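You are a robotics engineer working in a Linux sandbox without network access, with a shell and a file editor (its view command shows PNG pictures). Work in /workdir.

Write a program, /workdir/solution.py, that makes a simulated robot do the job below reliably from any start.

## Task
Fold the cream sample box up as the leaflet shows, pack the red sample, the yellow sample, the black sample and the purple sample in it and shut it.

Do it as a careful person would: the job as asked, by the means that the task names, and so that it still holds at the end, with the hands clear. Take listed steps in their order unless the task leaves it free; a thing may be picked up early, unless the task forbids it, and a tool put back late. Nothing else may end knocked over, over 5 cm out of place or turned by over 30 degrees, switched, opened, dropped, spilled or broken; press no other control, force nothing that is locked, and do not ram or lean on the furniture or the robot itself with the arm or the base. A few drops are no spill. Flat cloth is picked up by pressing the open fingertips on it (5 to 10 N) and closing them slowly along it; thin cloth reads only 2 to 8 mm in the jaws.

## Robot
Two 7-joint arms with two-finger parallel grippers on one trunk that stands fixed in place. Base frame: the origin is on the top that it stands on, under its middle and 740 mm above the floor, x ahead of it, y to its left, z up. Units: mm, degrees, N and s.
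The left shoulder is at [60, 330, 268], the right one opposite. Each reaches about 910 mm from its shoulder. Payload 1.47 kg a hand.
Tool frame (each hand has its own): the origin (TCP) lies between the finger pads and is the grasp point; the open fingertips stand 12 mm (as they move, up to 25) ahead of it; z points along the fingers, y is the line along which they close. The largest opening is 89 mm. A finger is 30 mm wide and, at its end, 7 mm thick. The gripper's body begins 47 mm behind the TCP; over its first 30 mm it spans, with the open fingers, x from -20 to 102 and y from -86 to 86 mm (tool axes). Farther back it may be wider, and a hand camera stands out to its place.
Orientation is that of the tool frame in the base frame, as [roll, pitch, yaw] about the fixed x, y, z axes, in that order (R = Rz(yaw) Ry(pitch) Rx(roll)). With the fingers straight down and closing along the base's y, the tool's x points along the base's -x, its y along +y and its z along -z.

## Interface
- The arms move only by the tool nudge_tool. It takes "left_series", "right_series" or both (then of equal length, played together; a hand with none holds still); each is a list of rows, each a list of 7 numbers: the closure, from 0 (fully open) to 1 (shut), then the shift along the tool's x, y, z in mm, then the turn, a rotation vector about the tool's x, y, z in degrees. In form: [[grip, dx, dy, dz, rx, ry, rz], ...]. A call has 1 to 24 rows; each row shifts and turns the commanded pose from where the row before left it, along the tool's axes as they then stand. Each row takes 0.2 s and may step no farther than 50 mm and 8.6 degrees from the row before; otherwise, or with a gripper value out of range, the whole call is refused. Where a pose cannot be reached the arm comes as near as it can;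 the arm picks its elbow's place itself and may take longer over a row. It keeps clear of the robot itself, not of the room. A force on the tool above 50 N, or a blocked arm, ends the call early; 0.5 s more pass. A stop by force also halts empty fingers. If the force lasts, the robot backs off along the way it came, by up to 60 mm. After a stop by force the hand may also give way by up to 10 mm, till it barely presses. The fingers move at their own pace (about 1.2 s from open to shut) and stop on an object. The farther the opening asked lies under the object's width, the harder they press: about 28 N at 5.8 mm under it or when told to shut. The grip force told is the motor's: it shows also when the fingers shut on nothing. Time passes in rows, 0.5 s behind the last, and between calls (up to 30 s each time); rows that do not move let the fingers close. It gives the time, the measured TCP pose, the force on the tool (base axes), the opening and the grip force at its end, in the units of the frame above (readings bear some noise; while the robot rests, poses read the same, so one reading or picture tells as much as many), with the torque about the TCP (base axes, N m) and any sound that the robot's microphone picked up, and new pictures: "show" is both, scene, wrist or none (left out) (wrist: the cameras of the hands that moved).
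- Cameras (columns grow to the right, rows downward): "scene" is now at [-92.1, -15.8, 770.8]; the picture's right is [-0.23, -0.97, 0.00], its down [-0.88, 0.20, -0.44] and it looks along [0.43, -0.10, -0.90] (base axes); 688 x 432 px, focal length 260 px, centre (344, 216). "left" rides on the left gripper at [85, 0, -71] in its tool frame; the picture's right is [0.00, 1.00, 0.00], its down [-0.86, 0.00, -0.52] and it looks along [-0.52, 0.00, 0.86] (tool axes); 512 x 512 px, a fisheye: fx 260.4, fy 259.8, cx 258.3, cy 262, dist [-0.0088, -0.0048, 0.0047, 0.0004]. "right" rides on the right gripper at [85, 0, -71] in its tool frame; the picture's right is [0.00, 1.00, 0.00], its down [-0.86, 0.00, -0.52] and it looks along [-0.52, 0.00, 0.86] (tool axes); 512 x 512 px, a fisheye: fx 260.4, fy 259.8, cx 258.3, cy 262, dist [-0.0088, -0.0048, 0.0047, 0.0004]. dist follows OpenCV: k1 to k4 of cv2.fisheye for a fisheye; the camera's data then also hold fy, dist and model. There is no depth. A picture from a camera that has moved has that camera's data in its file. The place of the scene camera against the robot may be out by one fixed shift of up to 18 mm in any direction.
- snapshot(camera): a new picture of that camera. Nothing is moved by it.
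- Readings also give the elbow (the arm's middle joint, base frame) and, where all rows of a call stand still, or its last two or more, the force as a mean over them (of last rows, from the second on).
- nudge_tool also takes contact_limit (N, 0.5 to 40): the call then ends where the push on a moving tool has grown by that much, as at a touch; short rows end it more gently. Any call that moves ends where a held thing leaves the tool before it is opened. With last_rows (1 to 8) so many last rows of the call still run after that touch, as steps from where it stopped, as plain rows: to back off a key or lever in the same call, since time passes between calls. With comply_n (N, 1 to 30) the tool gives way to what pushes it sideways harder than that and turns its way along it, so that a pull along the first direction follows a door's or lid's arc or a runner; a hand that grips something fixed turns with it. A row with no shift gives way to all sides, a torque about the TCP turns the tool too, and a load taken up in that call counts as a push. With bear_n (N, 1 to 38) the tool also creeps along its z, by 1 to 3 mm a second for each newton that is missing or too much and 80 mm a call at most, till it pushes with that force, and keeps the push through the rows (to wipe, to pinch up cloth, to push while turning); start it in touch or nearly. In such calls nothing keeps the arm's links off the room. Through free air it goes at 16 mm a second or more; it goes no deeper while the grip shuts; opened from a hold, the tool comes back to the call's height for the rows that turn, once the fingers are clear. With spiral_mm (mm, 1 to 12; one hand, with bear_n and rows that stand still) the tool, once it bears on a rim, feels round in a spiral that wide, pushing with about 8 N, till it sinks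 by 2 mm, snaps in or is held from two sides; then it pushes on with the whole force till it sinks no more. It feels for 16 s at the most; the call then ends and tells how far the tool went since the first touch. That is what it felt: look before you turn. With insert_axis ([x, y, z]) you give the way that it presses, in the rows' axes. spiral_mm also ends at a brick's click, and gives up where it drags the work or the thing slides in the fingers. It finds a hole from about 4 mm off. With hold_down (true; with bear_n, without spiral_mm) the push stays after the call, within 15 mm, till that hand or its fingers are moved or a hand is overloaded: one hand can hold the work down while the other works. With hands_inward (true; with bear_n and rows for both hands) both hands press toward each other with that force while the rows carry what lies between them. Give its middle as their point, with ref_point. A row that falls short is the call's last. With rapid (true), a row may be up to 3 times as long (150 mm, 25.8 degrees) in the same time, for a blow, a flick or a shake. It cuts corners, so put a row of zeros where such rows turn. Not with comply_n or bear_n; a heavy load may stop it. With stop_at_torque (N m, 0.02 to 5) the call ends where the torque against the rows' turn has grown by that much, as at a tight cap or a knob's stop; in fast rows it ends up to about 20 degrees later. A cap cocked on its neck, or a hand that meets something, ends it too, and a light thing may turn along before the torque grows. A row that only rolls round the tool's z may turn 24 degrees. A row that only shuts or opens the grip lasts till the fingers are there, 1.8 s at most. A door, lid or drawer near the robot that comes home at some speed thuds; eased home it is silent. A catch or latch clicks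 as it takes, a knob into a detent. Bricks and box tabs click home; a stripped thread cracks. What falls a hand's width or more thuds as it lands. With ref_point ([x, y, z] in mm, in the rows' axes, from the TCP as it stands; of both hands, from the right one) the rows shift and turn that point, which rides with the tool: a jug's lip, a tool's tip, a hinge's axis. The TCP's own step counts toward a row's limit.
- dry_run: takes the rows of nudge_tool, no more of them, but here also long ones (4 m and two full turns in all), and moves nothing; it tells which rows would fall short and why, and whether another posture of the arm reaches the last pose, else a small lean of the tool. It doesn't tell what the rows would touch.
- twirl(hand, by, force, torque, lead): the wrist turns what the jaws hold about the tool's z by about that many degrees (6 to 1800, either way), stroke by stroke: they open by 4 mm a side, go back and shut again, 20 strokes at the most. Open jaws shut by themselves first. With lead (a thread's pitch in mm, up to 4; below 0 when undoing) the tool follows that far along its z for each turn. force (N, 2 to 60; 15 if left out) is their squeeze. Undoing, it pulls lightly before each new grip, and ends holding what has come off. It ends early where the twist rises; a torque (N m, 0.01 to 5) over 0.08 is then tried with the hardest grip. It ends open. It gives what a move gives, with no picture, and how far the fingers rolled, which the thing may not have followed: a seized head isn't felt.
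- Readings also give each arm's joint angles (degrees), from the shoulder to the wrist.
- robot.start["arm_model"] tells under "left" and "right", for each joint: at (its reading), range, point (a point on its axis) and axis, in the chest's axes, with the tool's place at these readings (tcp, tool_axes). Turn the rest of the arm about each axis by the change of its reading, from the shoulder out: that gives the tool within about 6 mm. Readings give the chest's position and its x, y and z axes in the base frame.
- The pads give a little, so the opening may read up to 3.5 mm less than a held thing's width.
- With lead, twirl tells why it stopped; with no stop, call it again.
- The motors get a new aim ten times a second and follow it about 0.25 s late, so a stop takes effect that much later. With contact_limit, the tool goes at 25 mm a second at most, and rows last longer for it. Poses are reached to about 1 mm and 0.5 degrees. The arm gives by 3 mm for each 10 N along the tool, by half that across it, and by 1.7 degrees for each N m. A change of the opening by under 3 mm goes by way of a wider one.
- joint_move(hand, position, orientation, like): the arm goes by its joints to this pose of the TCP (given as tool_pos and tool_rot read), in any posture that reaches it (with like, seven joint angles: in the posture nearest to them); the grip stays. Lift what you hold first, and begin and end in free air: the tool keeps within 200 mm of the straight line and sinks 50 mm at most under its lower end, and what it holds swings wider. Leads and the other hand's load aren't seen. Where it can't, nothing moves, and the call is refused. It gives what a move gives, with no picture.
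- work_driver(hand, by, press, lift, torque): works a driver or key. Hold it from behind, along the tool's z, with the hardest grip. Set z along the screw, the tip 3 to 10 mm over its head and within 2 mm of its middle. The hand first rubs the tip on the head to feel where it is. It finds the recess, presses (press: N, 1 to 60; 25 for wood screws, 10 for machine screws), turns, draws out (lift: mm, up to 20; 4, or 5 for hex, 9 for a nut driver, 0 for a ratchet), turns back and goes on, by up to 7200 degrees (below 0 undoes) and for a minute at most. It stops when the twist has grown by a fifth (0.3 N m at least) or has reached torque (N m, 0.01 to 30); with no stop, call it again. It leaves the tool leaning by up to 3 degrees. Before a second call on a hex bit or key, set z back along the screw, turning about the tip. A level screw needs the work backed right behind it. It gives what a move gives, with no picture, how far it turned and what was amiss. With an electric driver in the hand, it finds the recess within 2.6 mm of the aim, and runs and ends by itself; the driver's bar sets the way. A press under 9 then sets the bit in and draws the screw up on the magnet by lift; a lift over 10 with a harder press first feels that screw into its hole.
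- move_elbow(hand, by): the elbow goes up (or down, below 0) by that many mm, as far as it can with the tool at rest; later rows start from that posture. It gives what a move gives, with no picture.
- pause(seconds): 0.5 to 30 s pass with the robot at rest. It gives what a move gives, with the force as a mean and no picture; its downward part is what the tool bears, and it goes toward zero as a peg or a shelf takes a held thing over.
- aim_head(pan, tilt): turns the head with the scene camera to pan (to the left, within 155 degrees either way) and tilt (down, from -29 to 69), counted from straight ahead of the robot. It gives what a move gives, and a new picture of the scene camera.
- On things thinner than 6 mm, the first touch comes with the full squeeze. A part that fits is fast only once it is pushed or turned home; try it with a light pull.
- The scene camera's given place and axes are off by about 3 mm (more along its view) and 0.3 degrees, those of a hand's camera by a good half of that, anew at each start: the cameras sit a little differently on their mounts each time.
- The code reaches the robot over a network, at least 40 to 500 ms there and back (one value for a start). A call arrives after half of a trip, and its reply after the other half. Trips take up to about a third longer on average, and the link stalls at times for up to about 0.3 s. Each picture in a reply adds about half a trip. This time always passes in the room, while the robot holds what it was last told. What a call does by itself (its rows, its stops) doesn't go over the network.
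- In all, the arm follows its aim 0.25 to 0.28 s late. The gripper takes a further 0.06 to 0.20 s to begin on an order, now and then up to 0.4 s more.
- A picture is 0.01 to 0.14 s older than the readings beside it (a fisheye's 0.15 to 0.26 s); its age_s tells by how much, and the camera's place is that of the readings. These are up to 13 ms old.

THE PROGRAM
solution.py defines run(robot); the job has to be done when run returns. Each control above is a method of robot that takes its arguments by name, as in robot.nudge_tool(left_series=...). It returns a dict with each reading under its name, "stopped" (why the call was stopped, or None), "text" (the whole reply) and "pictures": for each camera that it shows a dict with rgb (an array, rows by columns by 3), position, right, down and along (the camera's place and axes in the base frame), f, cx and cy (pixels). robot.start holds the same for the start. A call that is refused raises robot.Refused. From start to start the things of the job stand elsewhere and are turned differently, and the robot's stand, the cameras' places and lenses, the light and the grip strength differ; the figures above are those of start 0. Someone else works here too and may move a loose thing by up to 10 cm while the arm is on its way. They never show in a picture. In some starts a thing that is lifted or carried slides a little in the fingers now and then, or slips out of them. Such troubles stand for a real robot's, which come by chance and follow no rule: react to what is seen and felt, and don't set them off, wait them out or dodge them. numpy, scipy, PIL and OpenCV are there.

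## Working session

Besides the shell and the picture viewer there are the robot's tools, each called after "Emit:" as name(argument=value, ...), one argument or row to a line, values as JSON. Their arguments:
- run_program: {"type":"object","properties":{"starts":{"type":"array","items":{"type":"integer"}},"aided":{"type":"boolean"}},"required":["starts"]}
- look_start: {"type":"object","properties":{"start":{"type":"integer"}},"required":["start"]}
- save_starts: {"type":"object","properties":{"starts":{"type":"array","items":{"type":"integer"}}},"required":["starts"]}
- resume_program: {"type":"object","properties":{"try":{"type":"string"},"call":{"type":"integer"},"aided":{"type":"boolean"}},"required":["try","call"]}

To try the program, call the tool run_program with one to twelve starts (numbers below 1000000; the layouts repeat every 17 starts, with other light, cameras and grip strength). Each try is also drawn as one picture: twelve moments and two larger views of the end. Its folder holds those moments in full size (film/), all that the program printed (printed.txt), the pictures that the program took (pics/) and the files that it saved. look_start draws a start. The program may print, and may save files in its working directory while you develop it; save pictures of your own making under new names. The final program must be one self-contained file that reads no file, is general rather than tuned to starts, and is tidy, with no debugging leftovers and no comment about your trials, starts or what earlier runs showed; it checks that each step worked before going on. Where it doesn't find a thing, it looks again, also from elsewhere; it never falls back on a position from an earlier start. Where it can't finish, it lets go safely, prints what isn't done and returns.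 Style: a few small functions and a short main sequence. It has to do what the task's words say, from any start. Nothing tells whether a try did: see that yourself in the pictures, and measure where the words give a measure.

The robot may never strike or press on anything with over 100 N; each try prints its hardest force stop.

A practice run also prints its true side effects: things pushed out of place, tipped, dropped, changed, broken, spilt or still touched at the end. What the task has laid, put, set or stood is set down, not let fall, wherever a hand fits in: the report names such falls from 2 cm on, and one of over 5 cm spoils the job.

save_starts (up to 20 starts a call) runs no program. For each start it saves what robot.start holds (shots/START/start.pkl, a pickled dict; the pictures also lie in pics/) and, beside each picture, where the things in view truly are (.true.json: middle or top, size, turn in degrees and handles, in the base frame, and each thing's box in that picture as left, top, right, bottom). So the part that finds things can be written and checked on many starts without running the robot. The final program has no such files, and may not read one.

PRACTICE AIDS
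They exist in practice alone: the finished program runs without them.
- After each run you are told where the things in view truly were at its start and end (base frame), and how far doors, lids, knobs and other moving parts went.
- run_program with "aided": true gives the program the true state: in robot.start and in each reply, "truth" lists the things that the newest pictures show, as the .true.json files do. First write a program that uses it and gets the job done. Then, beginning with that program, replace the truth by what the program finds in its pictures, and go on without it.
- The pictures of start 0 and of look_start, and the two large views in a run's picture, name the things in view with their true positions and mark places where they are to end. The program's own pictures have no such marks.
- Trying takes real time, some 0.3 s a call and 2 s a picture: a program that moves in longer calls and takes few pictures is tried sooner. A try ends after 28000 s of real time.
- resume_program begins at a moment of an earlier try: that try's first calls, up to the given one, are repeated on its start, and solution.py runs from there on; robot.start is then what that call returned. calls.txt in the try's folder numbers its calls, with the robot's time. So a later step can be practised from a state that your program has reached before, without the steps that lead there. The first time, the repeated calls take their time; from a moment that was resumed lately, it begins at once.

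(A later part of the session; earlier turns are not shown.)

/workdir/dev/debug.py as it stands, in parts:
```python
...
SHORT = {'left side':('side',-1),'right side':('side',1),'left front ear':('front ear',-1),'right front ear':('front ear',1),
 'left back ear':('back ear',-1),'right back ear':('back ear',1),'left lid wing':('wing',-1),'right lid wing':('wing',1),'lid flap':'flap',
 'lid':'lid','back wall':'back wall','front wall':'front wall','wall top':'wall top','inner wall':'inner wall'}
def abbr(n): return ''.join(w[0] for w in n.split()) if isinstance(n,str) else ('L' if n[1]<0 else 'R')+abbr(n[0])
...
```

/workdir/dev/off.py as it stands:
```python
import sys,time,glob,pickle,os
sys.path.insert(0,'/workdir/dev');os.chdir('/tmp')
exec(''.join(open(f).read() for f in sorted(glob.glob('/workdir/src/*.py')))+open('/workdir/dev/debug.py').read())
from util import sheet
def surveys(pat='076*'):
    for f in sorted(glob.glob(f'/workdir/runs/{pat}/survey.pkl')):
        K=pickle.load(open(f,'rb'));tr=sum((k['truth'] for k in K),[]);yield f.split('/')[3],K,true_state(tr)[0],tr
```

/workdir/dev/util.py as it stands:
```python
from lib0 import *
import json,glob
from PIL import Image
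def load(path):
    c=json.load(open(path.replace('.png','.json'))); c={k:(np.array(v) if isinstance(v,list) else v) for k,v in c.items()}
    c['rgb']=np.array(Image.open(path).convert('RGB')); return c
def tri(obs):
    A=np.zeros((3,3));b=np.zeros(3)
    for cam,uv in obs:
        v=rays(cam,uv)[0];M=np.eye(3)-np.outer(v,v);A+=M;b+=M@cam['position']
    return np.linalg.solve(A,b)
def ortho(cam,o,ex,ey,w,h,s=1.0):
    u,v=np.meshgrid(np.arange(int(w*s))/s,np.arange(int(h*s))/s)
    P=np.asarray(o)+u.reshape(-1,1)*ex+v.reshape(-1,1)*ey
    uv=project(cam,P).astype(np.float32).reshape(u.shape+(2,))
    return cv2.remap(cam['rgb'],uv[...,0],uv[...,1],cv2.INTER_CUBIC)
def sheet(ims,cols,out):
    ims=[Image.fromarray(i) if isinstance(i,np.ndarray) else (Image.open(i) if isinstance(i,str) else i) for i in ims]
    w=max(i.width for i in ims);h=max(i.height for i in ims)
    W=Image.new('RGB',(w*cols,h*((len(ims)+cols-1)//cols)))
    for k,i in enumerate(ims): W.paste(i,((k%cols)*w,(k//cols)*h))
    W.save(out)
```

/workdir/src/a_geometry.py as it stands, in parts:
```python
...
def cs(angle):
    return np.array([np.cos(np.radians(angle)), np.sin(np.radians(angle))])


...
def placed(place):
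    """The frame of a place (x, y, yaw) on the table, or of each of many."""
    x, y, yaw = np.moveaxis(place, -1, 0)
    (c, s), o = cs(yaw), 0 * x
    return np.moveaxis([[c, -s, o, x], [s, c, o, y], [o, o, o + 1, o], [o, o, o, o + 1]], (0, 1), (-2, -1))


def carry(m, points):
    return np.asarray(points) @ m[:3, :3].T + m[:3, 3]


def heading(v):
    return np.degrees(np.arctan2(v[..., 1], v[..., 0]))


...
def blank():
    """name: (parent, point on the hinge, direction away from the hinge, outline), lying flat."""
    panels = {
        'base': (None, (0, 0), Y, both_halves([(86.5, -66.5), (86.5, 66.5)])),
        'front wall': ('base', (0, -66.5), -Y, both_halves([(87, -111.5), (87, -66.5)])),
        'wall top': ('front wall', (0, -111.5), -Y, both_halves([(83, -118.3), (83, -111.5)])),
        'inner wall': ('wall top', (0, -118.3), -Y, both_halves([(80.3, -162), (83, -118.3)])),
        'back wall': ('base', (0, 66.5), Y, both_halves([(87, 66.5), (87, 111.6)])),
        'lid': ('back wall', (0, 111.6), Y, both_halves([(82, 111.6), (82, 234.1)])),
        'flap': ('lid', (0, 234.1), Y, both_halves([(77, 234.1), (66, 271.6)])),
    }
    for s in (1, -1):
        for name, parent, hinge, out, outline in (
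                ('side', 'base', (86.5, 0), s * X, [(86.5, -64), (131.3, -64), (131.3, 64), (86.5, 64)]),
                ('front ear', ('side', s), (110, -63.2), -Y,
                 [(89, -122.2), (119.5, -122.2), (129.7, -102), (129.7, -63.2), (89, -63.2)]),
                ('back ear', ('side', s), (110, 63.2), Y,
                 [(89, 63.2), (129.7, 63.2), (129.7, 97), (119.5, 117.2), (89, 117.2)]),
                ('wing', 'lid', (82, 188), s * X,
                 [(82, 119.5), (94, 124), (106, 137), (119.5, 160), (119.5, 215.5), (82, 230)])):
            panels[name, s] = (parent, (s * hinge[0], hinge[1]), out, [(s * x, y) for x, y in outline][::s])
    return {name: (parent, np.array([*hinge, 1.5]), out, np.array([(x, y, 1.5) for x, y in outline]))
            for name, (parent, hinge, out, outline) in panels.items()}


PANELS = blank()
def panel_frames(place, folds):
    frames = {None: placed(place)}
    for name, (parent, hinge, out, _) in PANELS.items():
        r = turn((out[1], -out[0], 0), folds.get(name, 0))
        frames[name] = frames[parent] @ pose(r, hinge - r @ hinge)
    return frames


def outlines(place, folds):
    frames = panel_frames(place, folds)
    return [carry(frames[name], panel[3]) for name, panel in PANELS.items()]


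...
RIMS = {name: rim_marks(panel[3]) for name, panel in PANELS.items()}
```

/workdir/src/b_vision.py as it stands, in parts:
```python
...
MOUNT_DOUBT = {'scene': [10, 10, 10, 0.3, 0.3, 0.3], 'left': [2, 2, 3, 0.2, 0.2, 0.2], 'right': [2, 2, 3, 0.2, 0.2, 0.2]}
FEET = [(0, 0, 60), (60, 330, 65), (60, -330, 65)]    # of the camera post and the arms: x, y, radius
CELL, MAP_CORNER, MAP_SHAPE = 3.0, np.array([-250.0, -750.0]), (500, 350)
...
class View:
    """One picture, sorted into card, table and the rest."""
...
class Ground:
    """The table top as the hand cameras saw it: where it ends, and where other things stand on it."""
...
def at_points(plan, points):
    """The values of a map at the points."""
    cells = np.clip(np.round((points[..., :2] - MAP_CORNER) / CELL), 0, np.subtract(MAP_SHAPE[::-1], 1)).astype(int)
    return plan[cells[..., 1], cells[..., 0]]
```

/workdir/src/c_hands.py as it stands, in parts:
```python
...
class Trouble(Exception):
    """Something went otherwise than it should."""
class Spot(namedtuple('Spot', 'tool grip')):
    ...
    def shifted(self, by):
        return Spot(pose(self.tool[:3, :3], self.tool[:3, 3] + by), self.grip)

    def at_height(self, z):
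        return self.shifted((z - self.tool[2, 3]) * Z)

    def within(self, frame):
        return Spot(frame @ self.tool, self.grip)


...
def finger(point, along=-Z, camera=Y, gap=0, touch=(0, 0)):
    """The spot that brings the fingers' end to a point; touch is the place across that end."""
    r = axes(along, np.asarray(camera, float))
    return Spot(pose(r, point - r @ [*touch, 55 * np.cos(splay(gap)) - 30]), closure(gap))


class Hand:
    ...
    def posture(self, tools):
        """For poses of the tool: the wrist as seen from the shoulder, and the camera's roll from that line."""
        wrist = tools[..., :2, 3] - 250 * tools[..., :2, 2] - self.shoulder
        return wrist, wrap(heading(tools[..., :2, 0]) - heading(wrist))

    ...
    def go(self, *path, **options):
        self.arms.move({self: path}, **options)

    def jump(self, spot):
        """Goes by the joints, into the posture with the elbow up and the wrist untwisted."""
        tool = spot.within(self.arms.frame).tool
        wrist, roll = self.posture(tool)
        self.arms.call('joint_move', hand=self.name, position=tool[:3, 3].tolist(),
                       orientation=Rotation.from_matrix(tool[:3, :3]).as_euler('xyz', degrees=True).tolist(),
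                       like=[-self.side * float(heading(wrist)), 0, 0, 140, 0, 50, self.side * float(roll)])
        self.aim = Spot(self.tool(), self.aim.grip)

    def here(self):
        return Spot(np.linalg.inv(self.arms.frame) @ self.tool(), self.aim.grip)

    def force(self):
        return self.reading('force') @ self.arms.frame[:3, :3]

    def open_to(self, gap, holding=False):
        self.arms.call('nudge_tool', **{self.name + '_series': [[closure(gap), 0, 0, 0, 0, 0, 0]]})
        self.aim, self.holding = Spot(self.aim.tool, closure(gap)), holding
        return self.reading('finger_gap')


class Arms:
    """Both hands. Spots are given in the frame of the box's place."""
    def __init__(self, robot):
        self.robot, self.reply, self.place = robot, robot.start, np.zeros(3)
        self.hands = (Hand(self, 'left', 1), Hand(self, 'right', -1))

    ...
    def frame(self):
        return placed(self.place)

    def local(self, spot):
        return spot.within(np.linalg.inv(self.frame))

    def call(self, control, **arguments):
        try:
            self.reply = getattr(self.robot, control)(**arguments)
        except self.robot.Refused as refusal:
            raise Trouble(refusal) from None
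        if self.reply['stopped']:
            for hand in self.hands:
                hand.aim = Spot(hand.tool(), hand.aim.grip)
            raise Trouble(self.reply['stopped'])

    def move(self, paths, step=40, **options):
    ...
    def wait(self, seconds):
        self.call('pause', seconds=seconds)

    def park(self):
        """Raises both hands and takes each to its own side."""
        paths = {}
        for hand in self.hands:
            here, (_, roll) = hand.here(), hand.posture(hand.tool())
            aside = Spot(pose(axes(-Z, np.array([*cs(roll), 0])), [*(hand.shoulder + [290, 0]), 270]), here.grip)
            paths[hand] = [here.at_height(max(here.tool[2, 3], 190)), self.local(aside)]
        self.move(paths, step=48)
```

View /tmp/m.png

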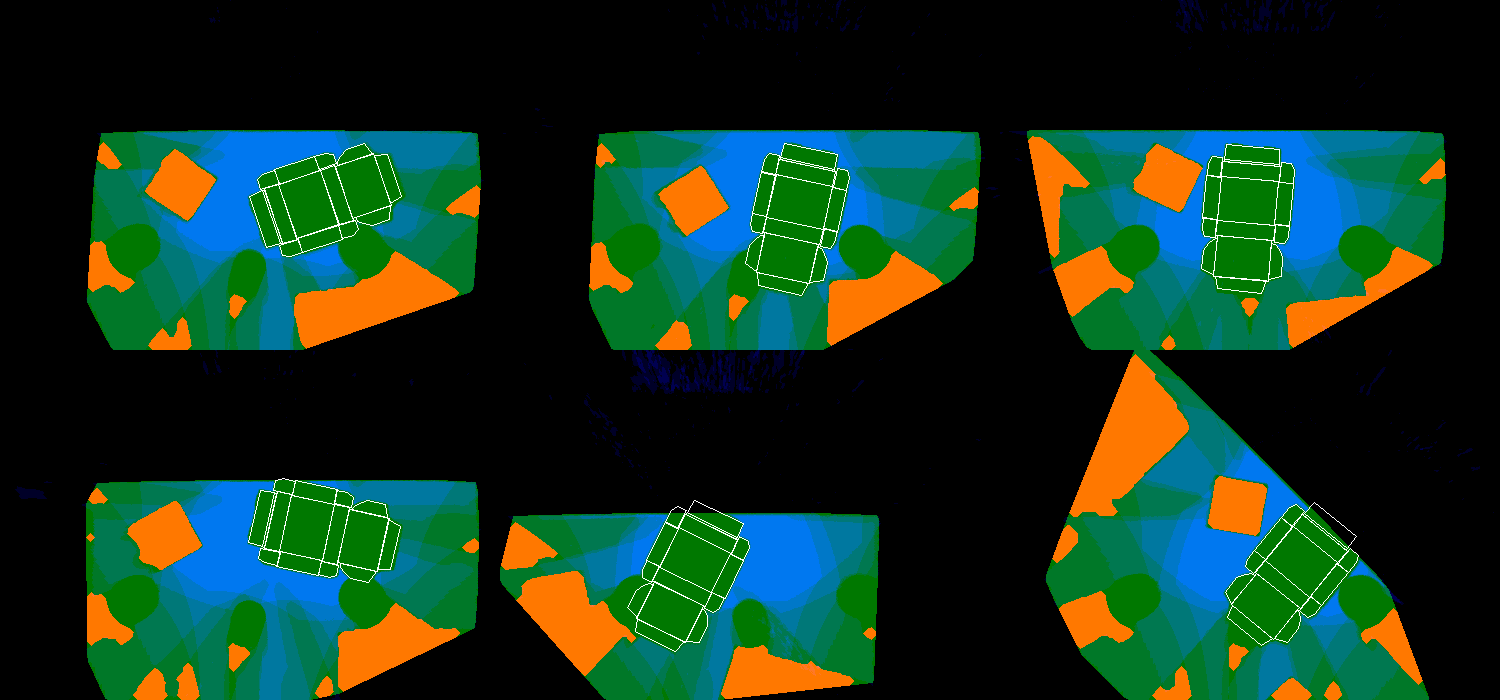

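```bash
cd /workdir/src; python3 - <<'E'
b=open('b_vision.py').read()
b=b.replace("FEET = [(0, 0, 60), (60, 330, 65), (60, -330, 65)]    # of the camera post and the arms: x, y, radius","FEET = [(0, 0, 60), (-80, 0, 60), (60, 330, 65), (60, -330, 65)]    # the camera post and the arms: x, y, radius")
open('b_vision.py','w').write(b)
c=open('c_hands.py').read()
c=c.replace('''        """Goes by the joints, into the posture with the elbow up and the wrist untwisted."""
        tool = spot.within(self.arms.frame).tool
        wrist, roll = self.posture(tool)
''','''        """Goes by the joints, into the posture with the wrist untwisted and the elbow up and clear of the walls."""
        tool = spot.within(self.arms.frame).tool
        wrist, roll = self.posture(tool)
        inward = -self.side * float(heading(wrist))
        swivel = float(np.clip(inward + 20, 0, 55) * np.interp(np.linalg.norm(wrist), [400, 520], [1, 0]))
''')
c=c.replace("like=[-self.side * float(heading(wrist)), 0, 0, 140, 0, 50, self.side * float(roll)])","like=[inward - swivel, -10, swivel, 140, 0, 55, self.side * float(roll)])")
c=c.replace('''    def here(self):''','''    def park(self):
        self.jump(self.arms.local(finger((*(self.shoulder + [400, 0]), 300), camera=X)))

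    def here(self):''')
c=c[:c.index('    def park(self):\n        """Raises')].rstrip()+'''

    def hover(self, spots):
        """Brings each hand to its spot, whichever is free to go first; a hand with none goes out of the way."""
        for hand in self.hands:
            if hand not in spots and np.linalg.norm(hand.tool()[:2, 3] - hand.shoulder - [400, 0]) > 20:
                hand.park()
        first, *others = sorted(spots, key=lambda h: h.side * (h.tool() - spots[h].within(self.frame).tool)[1, 3])
        try:
            first.jump(spots[first])
        except Trouble:
            for hand in others:
                hand.park()
            first.jump(spots[first])
        for hand in others:
            hand.jump(spots[hand])

    def rise(self, height):
        low = {hand: [hand.here().at_height(height)] for hand in self.hands if hand.tool()[2, 3] < height - 5}
        if low:
            self.move(low, step=30)
'''
c=c.replace("        self.robot, self.reply, self.place = robot, robot.start, np.zeros(3)\n","        self.robot, self.reply, self.place, self.clicked = robot, robot.start, np.zeros(3), False\n")
c=c.replace("        if self.reply['stopped']:\n","        self.clicked |= any('heard' in line and 'click' in line for line in self.reply['text'].splitlines())\n        if self.reply['stopped']:\n")
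open('c_hands.py','w').write(c)
E
cat > d_folding.py <<'E'


# ---------------------------------------------------------------- folding

Way = namedtuple('Way', 'holder worker act')    # the spots that each hand must reach, and what the hands then do
Step = namedtuple('Step', 'title ways rests')    # rests: crease -> (the angle to expect afterwards, the least to accept)


def holds(point, away, lean=0.2):
    """The spots at which a hand can hold the card down at a point while it leans away from the other hand."""
    spots = [finger((*point, 3), -Z - lean * away, camera) for camera in (away, np.cross(away, Z), np.cross(Z, away))]
    return [spot.shifted(abs(spot.tool[2, :2]) @ [15, 4] * Z) for spot in spots]


def press(hand, spot, force, stiffness=5):
    """Lowers the shut fingers at a spot till they bear on it with about this force."""
    hand.go(spot.shifted(4 * Z))
    depth = force / stiffness
    for _ in range(5):
        hand.go(spot.shifted(-depth * Z), step=2)
        borne = hand.force()[2]
        if borne > force - 3:
            return
        depth += min(4, (force - borne) / max(2.5, borne / depth))
    raise Trouble('nothing bears the fingers')


def edge_finger(name):
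    """A panel's length, and the spot with the shut fingers' narrow side at (out, up) from its crease."""
    _, hinge, out, outline = PANELS[name]
    return ((outline - hinge) @ out).max(), lambda a, b: finger(hinge + a * out + b * Z, camera=out, touch=(-15, 0))


def start_edge(job, hand, name):
    """Bends a flat panel up by friction on its edge, so that it stays off the table."""
    (length, at), out = edge_finger(name), PANELS[name][2]
    for _ in range(3):
        hand.go(at(length + 10, 4))
        depth = 6
        hand.go(at(length + 10, -1), at(length + 10, -3), at(length + 9, -4.5), at(length - depth, -4.5), step=5)
        while hand.force() @ out < 9 and depth < 16:
            depth += min(6, (10.5 - hand.force() @ out) / 1.6)
            hand.go(at(length - depth, -4.5), step=5)
        off = (hand.here().tool - at(length, -1.5).tool)[:3, 3] @ out
        job.place = job.place + job.frame[:3, :3] @ out * off
        hand.go(*(at(*(length - depth - off) * cs(a) - [0, 4.5 - min(a, 6) / 2]) for a in range(0, 40, 3)), step=6)
        lifted = np.linalg.norm(hand.force()) > 1.5
        hand.go(at(length + 4, 0.6 * length), step=12)
        if lifted:
            return
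    raise Trouble('the edge slips off the fingers')


def fold_up(job, holder, worker, hold, name, over):
    """Folds a panel up from the table, and beyond upright, since it springs back."""
    press(holder, hold, 28)
    job.look(worker)
    length, at = edge_finger(name)
    if job.folds.get(name, 0) < 20:
        start_edge(job, worker, name)

    def under(a, clear=1.5):
        return at(*(length - np.interp(a, [0, 30, 70], [5, 6, 12])) * cs(a) + clear * cs(a - 90))

    worker.go(at(length + 4, 0.6 * length), at(length + 4, 0), step=20)
    worker.go(*map(under, (3, 6, 10, 15, 21, 28, 36, 45, 55, 66, 78, *range(90, over, 12))), under(over, 0.5), step=8)
    job.wait(4)
    worker.go(*(under(a, 3) for a in np.linspace(over, 0.6 * over - 15, 5)[1:]), at(0.8 * length, length + 20), step=20)


def folding_up(title, name, over, rest, point, away):
    length, at = edge_finger(name)
    return Step(title, [Way([hold], [at(length + 10, 0), at(12 - length, 12)],
                            partial(fold_up, hold=hold, name=name, over=over))
                        for hold in holds(point, away)], {name: rest})


def ear_finger(side, end, camera, angle):
    """The spot at which the shut fingers have swung an ear in by this angle."""
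    c, s = cs(angle)
    normal = np.array([side * c, end * s, 0])
    point = [side * (86.5 - 38 * s), end * (63.2 + 38 * c), 13] + normal * (abs(normal) @ [8, 15, 0] + 1.5)
    return finger(point, -Z - 0.2 * side * X, camera)


def swing_ear(job, holder, worker, hold, at, over):
    press(holder, hold, 16)
    job.look(worker)
    worker.go(at(-65).shifted(45 * Z), at(-65), step=25)
    worker.go(*map(at, np.linspace(-65, over, 16)[1:]), step=14)
    job.wait(4)
    worker.go(*map(at, np.linspace(over, 60, 5)[1:]), at(60).shifted(45 * Z), step=25)


def folding_ear(side, end):
    name, over = ('front ear', 155) if end < 0 else ('back ear', 151)
    fingers = [partial(ear_finger, side, end, camera) for camera in (Y, -Y)]
    return Step(name, [Way([hold], [at(-65), at(20), at(110)], partial(swing_ear, hold=hold, at=at, over=over))
                       for hold in holds((-45 * side, -28 * end), -side * X) for at in fingers], {(name, side): (88, 60)})


def front_pad(camera, point, tilt, gap, pad=1):
    """The spot with the end of the outer pad (or with pad -1 the inner one) at (out, up) from the front crease."""
    return finger((0, -66.5 - point[0], 1.5 + point[1]), (0, *cs(tilt - 90)), camera, gap, (0, pad * camera[0] * gap / 2))


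def raise_front(job, hand, at):
    """Stands the inner wall up between the open fingers, grips it, and draws the front wall up by it."""
    hand.go(at((103, 50), 2, 50), at((103, 4), 2, 50), step=20)
    arc = ((4, 5, 0.5), (8, 6, -2.5), (14, 6.5, -3), (20, 7, -2), (28, 7.5, 0), (36, 7.5, 2), (45, 7.5, 4), (55, 7.5, 6), (65, 7, 7))
    hand.go(at((103, -2), 4, 50), at((96, -2), 4, 50), at((93, -1.8), 4, 50),
            *(at((48.5, -1.3) + (48 - depth) * cs(a), tilt, 50) for a, depth, tilt in arc), step=9)
    hand.go(at((80, 42), 7, 50), at((100, 30), 7, 50), at((102, 1), 7, 50), step=20)
    arc = ((14, 0, 10), (25, 0, 11), (35, 0, 12), (45, 0, 13), (55, 0, 14), (65, 1, 15), (75, 2, 17), (85, 3, 20))
    hand.go(*(at((49.5 + out, -below) + 47 * cs(a), 7, 50) for a, out, below in arc),
            at((53, 22), 4, 25), *[at((51, 22), 0, 0)] * 3, step=10)
    hand.go(*(at(45 * cs(a) + 6.8 * cs(20 + a * 5 / 6) + 19 * cs(90 + tilt) - [1.5 * cs(a)[0], 0], -tilt, 0)
              for a, tilt in zip(np.linspace(8, 92, 9), np.linspace(0, 12, 9))), step=10)
    job.wait(2)
    hand.go(at((30, 75), 0, 40), at((50, 80), 7, 50), at((50, 115), 7, 50), step=15)


def roll_front(hand, at):
    """Rolls the inner wall over and down with the inner pad, till the fingers straddle the double wall."""
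    def on_inner(wall, top, inner, along, clear):
        return 45 * cs(wall) + 6.8 * cs(wall + top) + along * cs(wall + inner) + clear * cs(wall + inner - 90)

    def closing(inner, along, tilt):
        point = on_inner(88, 42, inner, along, 1.5)
        return at(point, tilt, (3.1 - point[0]) / cs(tilt)[0], -1)

    hand.go(at((62, 110), 15, 50, -1), at(on_inner(45, 15, 40, 36, 12), 15, 50, -1), step=20)
    stations = ((45, 15, 40, 36), (65, 20, 50, 36), (85, 25, 60, 37), (89, 35, 75, 38))
    hand.go(*(at(on_inner(*station, 5), 15, 50, -1) for station in stations), closing(90, 38, 15), step=8)
    hand.go(closing(105, 36, 12), closing(120, 33, 9), closing(135, 28, 6), step=5)
    hand.go(closing(150, 24, 3), closing(165, 21, 1), closing(180, 20, 0), step=3)


def latch_front(job, presser, pincher, top, pinch):
    """Presses the double wall down while the other hand nips it, till the tabs click into their slots."""
    pincher.go(pinch(0, 30, 15), pinch(1, 26, 15), step=10)
    job.move({pincher: [pinch(1, 5, 13)]}, step=4)
    presser.go(presser.here().at_height(95), top.shifted(14 * Z), step=30)
    job.clicked = False
    for loose, firm in ((9, 5.5), (9, 3), (11, 7)):
        pincher.open_to(loose)
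        press(presser, top, 30, stiffness=6)
        pincher.open_to(firm)
        presser.go(presser.here().shifted(2 * Z), step=0.6)
        if job.clicked:
            break
    presser.go(top.shifted(30 * Z))
    pincher.open_to(34)
    if not job.clicked:
        raise Trouble('the tabs have not clicked home')


def fold_front(job, holder, worker, hold, top, at, pinch):
    press(holder, hold, 28)
    job.look(worker)
    raise_front(job, worker, at)
    roll_front(worker, at)
    latch_front(job, holder, worker, top, pinch)


def folding_front():
    ways = []
    for camera, side in ((X, 1), (X, -1), (-X, 1), (-X, -1)):
        def pinch(share, z, gap, camera=camera, side=side):
            return finger((58 * side * share, -63, z), camera=camera, gap=gap)

        at = partial(front_pad, camera)
        for outlook in (Y, -side * X):
            hold = next(spot for spot in holds((0, 42), Y, 0.3) if spot.tool[:3, 0] @ outlook > 0.5)
            top = next(spot for spot in holds((-70 * side, -60), -side * X, 0.3)
                       if spot.tool[:3, 0] @ outlook > 0.5).shifted(48 * Z)
            ways.append(Way([hold, top], [at((103, 0), 4, 50), pinch(1, 10, 13)],
                            partial(fold_front, hold=hold, top=top, at=at, pinch=pinch)))
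    return Step('front wall', ways, {'front wall': (89, 75), 'wall top': (87, 0), 'inner wall': (93, 0)})


def wing_finger(side, angle, gap=0, back=0):
    """The spot that grips a wing of the lid when the back wall is raised by this angle."""
    slant = 50 + 0.82 * angle
    point = [66.5, 1.5] + (112 - angle / 50) * cs(angle) + 18 * cs(angle + 90) + back * cs(slant)
    return finger((82.3 * side, *point), (0, *-cs(slant)), (0, *cs(slant - 90)), gap)


def raise_back(job, holder, worker, hold, at):
    press(holder, hold, 18)
    job.look(worker)
    worker.go(at(0, 28, 70), at(0, 28), step=20)
    if worker.open_to(0, holding=True) < 0.5:
        raise Trouble('the wing is not between the fingers')
    worker.go(*map(at, np.linspace(0, 91, 14)[1:]), step=18)
    job.wait(3)
    worker.go(at(80), at(68), at(58), at(48), step=25)
    worker.open_to(28)
    worker.go(at(48, 28, 60), step=20)


def folding_back():
    fingers = {side: partial(wing_finger, side) for side in (1, -1)}
    return Step('back wall', [Way([hold], [at(0, 28, 70), at(0), at(45), at(91)], partial(raise_back, hold=hold, at=at))
                              for side, at in fingers.items() for hold in holds((-30 * side, -16), -side * X, 0.25)],
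                {'back wall': (42, 30)})


def folding_stages():
    """The leaflet's steps; those of one stage may come in any order."""
    return [[folding_up('side', ('side', s), 157, (90, 70), (-40 * s, 0), -s * X) for s in (1, -1)],
            [folding_ear(s, -1) for s in (1, -1)],
            [folding_front()],
            [folding_ear(s, 1) for s in (1, -1)],
            [folding_up('lid flap', 'flap', 102, (58, 40), (0, 148), -Y)]
            + [folding_up('lid wing', ('wing', s), 156, (91, 70), (-35 * s, 185), -s * X) for s in (1, -1)],
            [folding_back()]]


def front_finger(point, lean):
    return finger((0, *point), (0, *cs(lean - 90)), -Y, touch=(-15, 0))


def lid_finger(wall, lid, along, lean, below=0):
    """The spot with the shut fingers on the lid's outside, for these slopes of the back wall and the lid."""
    point = [66.5, 1.5 - below] + 45.1 * cs(wall) + along * cs(lid) + 1.5 * cs(lid - 90)
    return finger((0, *point), (0, *cs(-lean - 90)), Y, touch=(-15, 0))


def shut_lid(job, front, back):
    """One hand backs the box and then tucks the flap in; the other swings the lid over and presses it down."""
    def on_lid(slope, below=5):
        return lid_finger(90, slope, 20, 180 - slope, below)

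    def on_flap(slope, flap, depth):
        return front_finger([66.5, 46.5] + 122.5 * cs(slope) + 20 * cs(slope + flap)
                            + (1.5 - depth) * cs(slope + flap - 90), 12)

    front.go(front_finger((-78, 70), 28), front_finger((-74, 25), 28), step=25)
    front.go(front_finger((-68.5, 25), 28), step=4)
    back.go(lid_finger(33, 31, 124, 0, -60), lid_finger(33, 31, 124, 0, 18), step=30)
    back.go(*(lid_finger(wall, lid, 124, 0, 18) for wall, lid in ((42, 44), (50, 55), (60, 70), (68, 85))),
            *(lid_finger(*s) for s in ((70, 92, 60, 5), (80, 110, 60, 5), (88, 125, 50, 10), (90, 138, 35, 18), (90, 148, 25, 24))),
            step=10)
    back.go(on_lid(154, 0), on_lid(154), step=2.5)
    front.go(front_finger((-95, 40), 28), front_finger((-95, 90), 20), on_flap(154, 58, -14), step=20)
    front.go(on_flap(155, 58, 0), step=6)
    for slope, flap, depth in ((156, 72, 1), (157, 87, 2), (158, 100, 3), (162, 98, 3), (165, 96, 3), (167, 94, 3)):
        job.move({front: [on_flap(slope, flap, depth)], back: [on_lid(slope)]}, step=3)
    front.go(on_flap(167, 95, -10).shifted(3 * Z), step=4)
    back.go(*map(on_lid, np.linspace(167, 183, 9)[1:]), step=2)
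    job.wait(5)
    back.go(on_lid(180, -3), on_lid(180, -20), step=4)


def shutting():
    way = Way([front_finger((-80, 25), 28), front_finger((-55, 60), 12)],
              [lid_finger(33, 31, 124, 0, 18), lid_finger(90, 154, 20, 26), lid_finger(90, 183, 20, -3)], shut_lid)
    return Step('lid', [way], {'back wall': (88, 75), 'lid': (93, 80), 'flap': (86, 0)})
E
cat > f_planning.py <<'E'


# ---------------------------------------------------------------- finding room to work

PITCH = np.array([15.0, 15.0, 10.0])    # of the places that are tried for the box: x, y, yaw


def hand_room(job, hand, spot, frames):
    """How many mm a hand has to spare at a spot, for each of the box's frames, and its arm seen from above."""
    tools = frames @ spot.tool
    wrist, roll = hand.posture(tools)
    reach, tip = np.linalg.norm(wrist, axis=1), tools[:, :3, 3] + 24 * tools[:, :3, 2]
    arm = hand.shoulder + wrist[:, None] * np.array([[0.55], [0.7], [0.85], [1]])
    rooms = [reach - 255, 650 - reach, 3 * (155 - abs(roll)), 3 * (heading(wrist) * -hand.side + 25),
             np.linalg.norm(tip[:, :2], axis=1) - 115, np.linalg.norm(tip[:, :2] + 80 * tools[:, :2, 0], axis=1) - 85,
             np.linalg.norm(arm, axis=2).min(1) - 110, np.linalg.norm(arm[:, 3] - hand.shoulder * [1, -1], axis=1) - 200]
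    if tip[0, 2] < 35:
        rooms.append(at_points(job.ground.clear, tip) - 25)
    if tip[0, 2] < 8:
        rooms.append(at_points(job.ground.inside, tip) - 25)
    return np.min(rooms, axis=0), arm


def way_room(job, way, holder, worker, frames):
    held = [hand_room(job, holder, spot, frames) for spot in way.holder]
    worked = [hand_room(job, worker, spot, frames) for spot in way.worker]
    apart = [np.linalg.norm(a[:, None] - b[:, :, None], axis=3).min((1, 2)) - 125 for _, a in held for _, b in worked]
    return np.min([room for room, _ in held + worked] + apart, axis=0)


def options(job, step, frames):
    """Each way to do a step with each choice of hands, and the room that it has."""
    return [(way_room(job, way, *hands, frames), way, hands) for way in step.ways for hands in (job.hands, job.hands[::-1])]


def box_room(job, frames):
    """How far the box keeps from other things, from the robot's feet and from falling off the table."""
    shapes = panel_frames(np.zeros(3), job.folds)
    rim = np.vstack([np.vstack([carry(shapes[name], PANELS[name][3]), carry(shapes[name], RIMS[name][0][3::7])])
                     for name in PANELS if name != 'base'])

    def laid(points):
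        return frames[:, None, :2, 3] + np.einsum('nij,pj->npi', frames[:, :2, :2], points[:, :2])

    rooms = [at_points(job.ground.clear, laid(rim[rim[:, 2] < 35])).min(1) - 10,
             at_points(job.ground.inside, laid(np.array([[0, 0], [0, 70]]))).min(1) - 45]
    if rim[:, 2].max() > 15:
        standing = laid(rim[rim[:, 2] > 15][::2])
        rooms += [np.linalg.norm(standing - (x, y), axis=2).min(1) - radius for x, y, radius in FEET]
    return np.min(rooms, axis=0)


def worth(job, stages, frames):
    """The room for the next step at each place, and a score that also counts the steps that could follow there."""
    steps = [step for stage in stages for step in stage][:len(stages[0]) + 3]
    rooms = np.array([np.max([room for room, *_ in options(job, step, frames)], axis=0) for step in steps])
    rooms[:len(stages[0])] = -np.sort(-rooms[:len(stages[0])], axis=0)
    return rooms[0], 4 * np.minimum(rooms[0], 20) + np.clip(np.minimum.accumulate(rooms)[1:], -10, 20).sum(0) / 2


def efforts(costs, start, turning):
    """The least cost of going from the start to each cell of the grid."""
    lengths = np.linalg.norm(np.indices((3, 3, 3 if turning else 1)).T - [1, 1, int(turning)], axis=3).T
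    effort = np.full(costs.shape, np.inf)
    effort[start] = 0
    for _ in range(45):
        nearest = ndimage.grey_erosion(effort, structure=-lengths, mode='wrap')
        effort = np.minimum(effort, nearest + costs)
    return effort, lengths


def route(effort, lengths, cell):
    """The cells from the start to this one, as steps of the grid."""
    steps = []
    while effort[tuple(cell)] > 0:
        around = np.array(list(np.ndindex(lengths.shape))) - np.array(lengths.shape) // 2
        around = around[lengths.ravel() > 0]
        totals = effort[tuple(((cell + around) % effort.shape).T)] + np.linalg.norm(around, axis=1)
        steps.append(around[np.argmin(totals)])
        cell = (cell + steps[-1]) % effort.shape
    return -np.cumsum(np.reshape(steps[::-1], (-1, 3)), axis=0)


def better_place(job, stages, grips, turning):
    """The best place for the steps ahead that one hand can slide the box to: its room, the hand, its grip, the way."""
    start = np.append(np.clip(np.round((job.place[:2] - [30, -330]) / PITCH[:2]), 1, [30, 43]).astype(int), 0)
    shape = (32, 45, 36 if turning else 1)
    places = job.place + PITCH * (np.array(list(np.ndindex(shape))) - start)
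    frames, here = placed(places), np.ravel_multi_index(start, shape)
    clear = box_room(job, frames)
    usable = np.flatnonzero(clear >= min(clear[here], 0) - 4)
    rooms, scores = np.full((2, len(places)), -np.inf)
    rooms[usable], scores[usable] = worth(job, stages, frames[usable])
    best = (-np.inf, -np.inf, None, None, [])
    for hand in job.hands:
        for grip in grips:
            if hand_room(job, hand, grip, frames[[here]])[0] < -20:
                continue
            costs, room = np.full(len(places), np.inf), hand_room(job, hand, grip, frames[usable])[0]
            costs[usable] = np.where(room < -20, np.inf, np.maximum(8 - np.minimum(room, clear[usable]), 0) / 4)
            costs = costs.reshape(shape)
            costs[[0, -1]] = costs[:, [0, -1]] = np.inf
            effort, lengths = efforts(costs, tuple(start), turning)
            totals = scores + 2 * np.minimum(clear, 5) - 0.4 * effort.ravel()
            k = np.argmax(totals)
            if totals[k] > best[0]:
                way = route(effort, lengths, np.array(np.unravel_index(k, shape)))
                best = totals[k], rooms[k], hand, grip, job.place + PITCH * way
    return best[1:]
E
cat > /tmp/p1.py <<'E'
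exec(open('/workdir/dev/off.py').read())
class FakeRobot:
    start=pickle.load(open('/workdir/shots/0/start.pkl','rb'))
def grips_for(job):
    st=[s for s in(1,-1) if job.folds.get(('side',s),0)>70]
    return ([finger((87*s,0,22),camera=c,gap=30) for s in st for c in(Y,-Y)],True) if st else ([finger((0,y,3),camera=c) for y in(0,110) for c in(X,-X)],False)
for name,K,true,tr in surveys(sys.argv[1] if len(sys.argv)>1 else '076*'):
    job=Arms(FakeRobot);job.place=true.copy();job.folds={}
    job.ground=Ground([View(k['name'],k['pic']) for k in K if k['name']!='scene'],outlines(true,{}))
    stages=folding_stages()+[[shutting()]];out=[]
    while stages:
        for _ in range(3):
            room,way,hands,step=max(((*o,s) for s in stages[0] for o in options(job,s,job.frame[None])),key=lambda o:o[0][0])
            if room[0]>=0:break
            t=time.time();r,hand,grip,path=better_place(job,stages,*grips_for(job))
            if r<room[0]+5 or not len(path):break
            job.place=path[-1];out.append(f'\n   MOVE {hand.name[0]} {len(path)} -> {job.place.round()} ({time.time()-t:.1f}s):')
        out.append(f"{abbr(list(step.rests)[0])}:{hands[1].name[0]}{room[0]:.0f}")
        job.folds.update({k:v[0] for k,v in step.rests.items()});stages[0].remove(step)
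        if not stages[0]:stages.pop(0)
    print(name,true.round(),*out)
E
python3 /tmp/p1.py
```

```text
Traceback (most recent call last):
  File "/tmp/p1.py", line 19, in <module>
    job.folds.update({k:v[0] for k,v in step.rests.items()});stages[0].remove(step)
                                                             ~~~~~~~~~~~~~~~~^^^^^^
ValueError: The truth value of an array with more than one element is ambiguous. Use a.any() or a.all()
```

```bash
cd /workdir; ls -la src dev dev/old; wc -l src/*.py; cat src/a_geometry.py
```

```text
dev:
total 96
drwxr-xr-x 3 agent agent  4096 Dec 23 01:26 .
drwxr-xr-x 9 agent agent  4096 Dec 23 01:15 ..
-rw-r--r-- 1 agent agent   487 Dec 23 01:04 data.py
-rw-r--r-- 1 agent agent  3287 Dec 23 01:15 debug.py
-rw-r--r-- 1 agent agent  3503 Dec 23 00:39 exp.py
-rw-r--r-- 1 agent agent  1603 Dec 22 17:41 lib0.py
-rw-r--r-- 1 agent agent  3200 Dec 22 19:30 lib1.py
-rw-r--r-- 1 agent agent  1582 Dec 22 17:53 lib2.py
-rwxr-xr-x 1 agent agent   114 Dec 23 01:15 mk
-rw-r--r-- 1 agent agent  1499 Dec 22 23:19 model.py
-rw-r--r-- 1 agent agent   428 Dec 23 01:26 off.py
drwxr-xr-x 2 agent agent  4096 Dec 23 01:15 old
-rw-r--r-- 1 agent agent 17250 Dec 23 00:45 ops.py
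-rw-r--r-- 1 agent agent    88 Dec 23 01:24 t1.py
-rw-r--r-- 1 agent agent  1067 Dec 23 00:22 t_backwall.py
-rw-r--r-- 1 agent agent  2148 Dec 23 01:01 t_close.py
-rw-r--r-- 1 agent agent  1179 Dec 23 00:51 t_prep.py
-rw-r--r-- 1 agent agent  1082 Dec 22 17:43 util.py

dev/old:
total 60
drwxr-xr-x 2 agent agent  4096 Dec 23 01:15 .
drwxr-xr-x 3 agent agent  4096 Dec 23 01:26 ..
-rw-r--r-- 1 agent agent  3503 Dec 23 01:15 exp.py
-rw-r--r-- 1 agent agent  1603 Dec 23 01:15 lib0.py
-rw-r--r-- 1 agent agent  3200 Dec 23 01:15 lib1.py
-rw-r--r-- 1 agent agent  1582 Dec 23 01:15 lib2.py
-rw-r--r-- 1 agent agent 17250 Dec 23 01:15 ops.py
-rw-r--r-- 1 agent agent  2148 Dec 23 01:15 t1.py
-rw-r--r-- 1 agent agent  1067 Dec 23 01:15 t_backwall.py
-rw-r--r-- 1 agent agent  2148 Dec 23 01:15 t_close.py
-rw-r--r-- 1 agent agent  1179 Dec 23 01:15 t_prep.py

src:
total 60
drwxr-xr-x 2 agent agent  4096 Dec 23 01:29 .
drwxr-xr-x 9 agent agent  4096 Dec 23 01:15 ..
-rw-r--r-- 1 agent agent  5189 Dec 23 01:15 a_geometry.py
-rw-r--r-- 1 agent agent  9853 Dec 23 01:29 b_vision.py
-rw-r--r-- 1 agent agent  6354 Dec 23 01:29 c_hands.py
-rw-r--r-- 1 agent agent 12738 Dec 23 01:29 d_folding.py
-rw-r--r-- 1 agent agent  5756 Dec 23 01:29 f_planning.py
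  142 src/a_geometry.py
  176 src/b_vision.py
  152 src/c_hands.py
  259 src/d_folding.py
  109 src/f_planning.py
  838 total
"""Folds the cream sample box, packs the four samples in it and shuts it.

Lengths are mm and angles degrees. The box frame lies under the middle of the base panel,
with x to the right, y toward the lid and z up.
"""
from collections import namedtuple
from functools import partial

import cv2
import numpy as np
from scipy import ndimage
from scipy.spatial.transform import Rotation

X, Y, Z = np.eye(3)


# ---------------------------------------------------------------- geometry

def unit(v):
    return np.asarray(v, float) / np.linalg.norm(v)


def cs(angle):
    return np.array([np.cos(np.radians(angle)), np.sin(np.radians(angle))])


def wrap(angle):
    return (angle + 180) % 360 - 180


def pose(rotation, position):
    m = np.eye(4)
    m[:3, :3], m[:3, 3] = rotation, position
    return m


def turn(axis, angle):
    return cv2.Rodrigues(np.radians(angle) * np.asarray(axis, float))[0]


def placed(place):
    """The frame of a place (x, y, yaw) on the table, or of each of many."""
    x, y, yaw = np.moveaxis(place, -1, 0)
    (c, s), o = cs(yaw), 0 * x
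    return np.moveaxis([[c, -s, o, x], [s, c, o, y], [o, o, o + 1, o], [o, o, o, o + 1]], (0, 1), (-2, -1))


def carry(m, points):
    return np.asarray(points) @ m[:3, :3].T + m[:3, 3]


def heading(v):
    return np.degrees(np.arctan2(v[..., 1], v[..., 0]))


def axes(along, across):
    z = unit(along)
    x = unit(across - z * np.dot(across, z))
    return np.column_stack([x, np.cross(z, x), z])


def project(cam, points):
    x, y, z = ((points - cam['position']) @ np.array([cam['right'], cam['down'], cam['along']]).T).T
    if cam.get('model') == 'fisheye':
        r = np.hypot(x, y) + 1e-9
        a = np.minimum(np.arctan2(r, z), 1.5)
        scale = a * np.polyval([*cam['dist'][::-1], 1], a * a) / r
    else:
        scale = 1 / np.maximum(z, 1e-3)
    return np.column_stack([cam['cx'] + cam['f'] * x * scale, cam['cy'] + cam.get('fy', cam['f']) * y * scale])


def corrected(cam, offset):
    """A camera's data after a shift and a turn along its own axes."""
    own = np.column_stack([cam['right'], cam['down'], cam['along']])
    right, down, along = (own @ turn(offset[3:], 1)).T
    return {**cam, 'position': cam['position'] + own @ offset[:3], 'right': right, 'down': down, 'along': along}


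def shadow(eye, points, height=0.0):
    """Where the rays from the eye through the points meet a level plane."""
    rays = points - eye
    return (eye + rays * ((height - eye[2]) / np.minimum(rays[..., 2:], -1e-3)))[..., :2]


# ---------------------------------------------------------------- the blank

def both_halves(half):
    return half + [(-x, y) for x, y in half[::-1]]


def blank():
    """name: (parent, point on the hinge, direction away from the hinge, outline), lying flat."""
    panels = {
        'base': (None, (0, 0), Y, both_halves([(86.5, -66.5), (86.5, 66.5)])),
        'front wall': ('base', (0, -66.5), -Y, both_halves([(87, -111.5), (87, -66.5)])),
        'wall top': ('front wall', (0, -111.5), -Y, both_halves([(83, -118.3), (83, -111.5)])),
        'inner wall': ('wall top', (0, -118.3), -Y, both_halves([(80.3, -162), (83, -118.3)])),
        'back wall': ('base', (0, 66.5), Y, both_halves([(87, 66.5), (87, 111.6)])),
        'lid': ('back wall', (0, 111.6), Y, both_halves([(82, 111.6), (82, 234.1)])),
        'flap': ('lid', (0, 234.1), Y, both_halves([(77, 234.1), (66, 271.6)])),
    }
    for s in (1, -1):
        for name, parent, hinge, out, outline in (
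                ('side', 'base', (86.5, 0), s * X, [(86.5, -64), (131.3, -64), (131.3, 64), (86.5, 64)]),
                ('front ear', ('side', s), (110, -63.2), -Y,
                 [(89, -122.2), (119.5, -122.2), (129.7, -102), (129.7, -63.2), (89, -63.2)]),
                ('back ear', ('side', s), (110, 63.2), Y,
                 [(89, 63.2), (129.7, 63.2), (129.7, 97), (119.5, 117.2), (89, 117.2)]),
                ('wing', 'lid', (82, 188), s * X,
                 [(82, 119.5), (94, 124), (106, 137), (119.5, 160), (119.5, 215.5), (82, 230)])):
            panels[name, s] = (parent, (s * hinge[0], hinge[1]), out, [(s * x, y) for x, y in outline][::s])
    return {name: (parent, np.array([*hinge, 1.5]), out, np.array([(x, y, 1.5) for x, y in outline]))
            for name, (parent, hinge, out, outline) in panels.items()}


PANELS = blank()


def panel_frames(place, folds):
    frames = {None: placed(place)}
    for name, (parent, hinge, out, _) in PANELS.items():
        r = turn((out[1], -out[0], 0), folds.get(name, 0))
        frames[name] = frames[parent] @ pose(r, hinge - r @ hinge)
    return frames


def outlines(place, folds):
    frames = panel_frames(place, folds)
    return [carry(frames[name], panel[3]) for name, panel in PANELS.items()]


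def rim_marks(outline):
    """Evenly spread points on an outline, with the direction of the edge at each."""
    marks = []
    for a, b in zip(outline, np.roll(outline, -1, 0)):
        n = int(np.linalg.norm(b - a) / 6)
        marks += [(a + (b - a) * k / n, unit(b - a)) for k in range(1, n)]
    return np.array(marks).transpose(1, 0, 2)


RIMS = {name: rim_marks(panel[3]) for name, panel in PANELS.items()}
```

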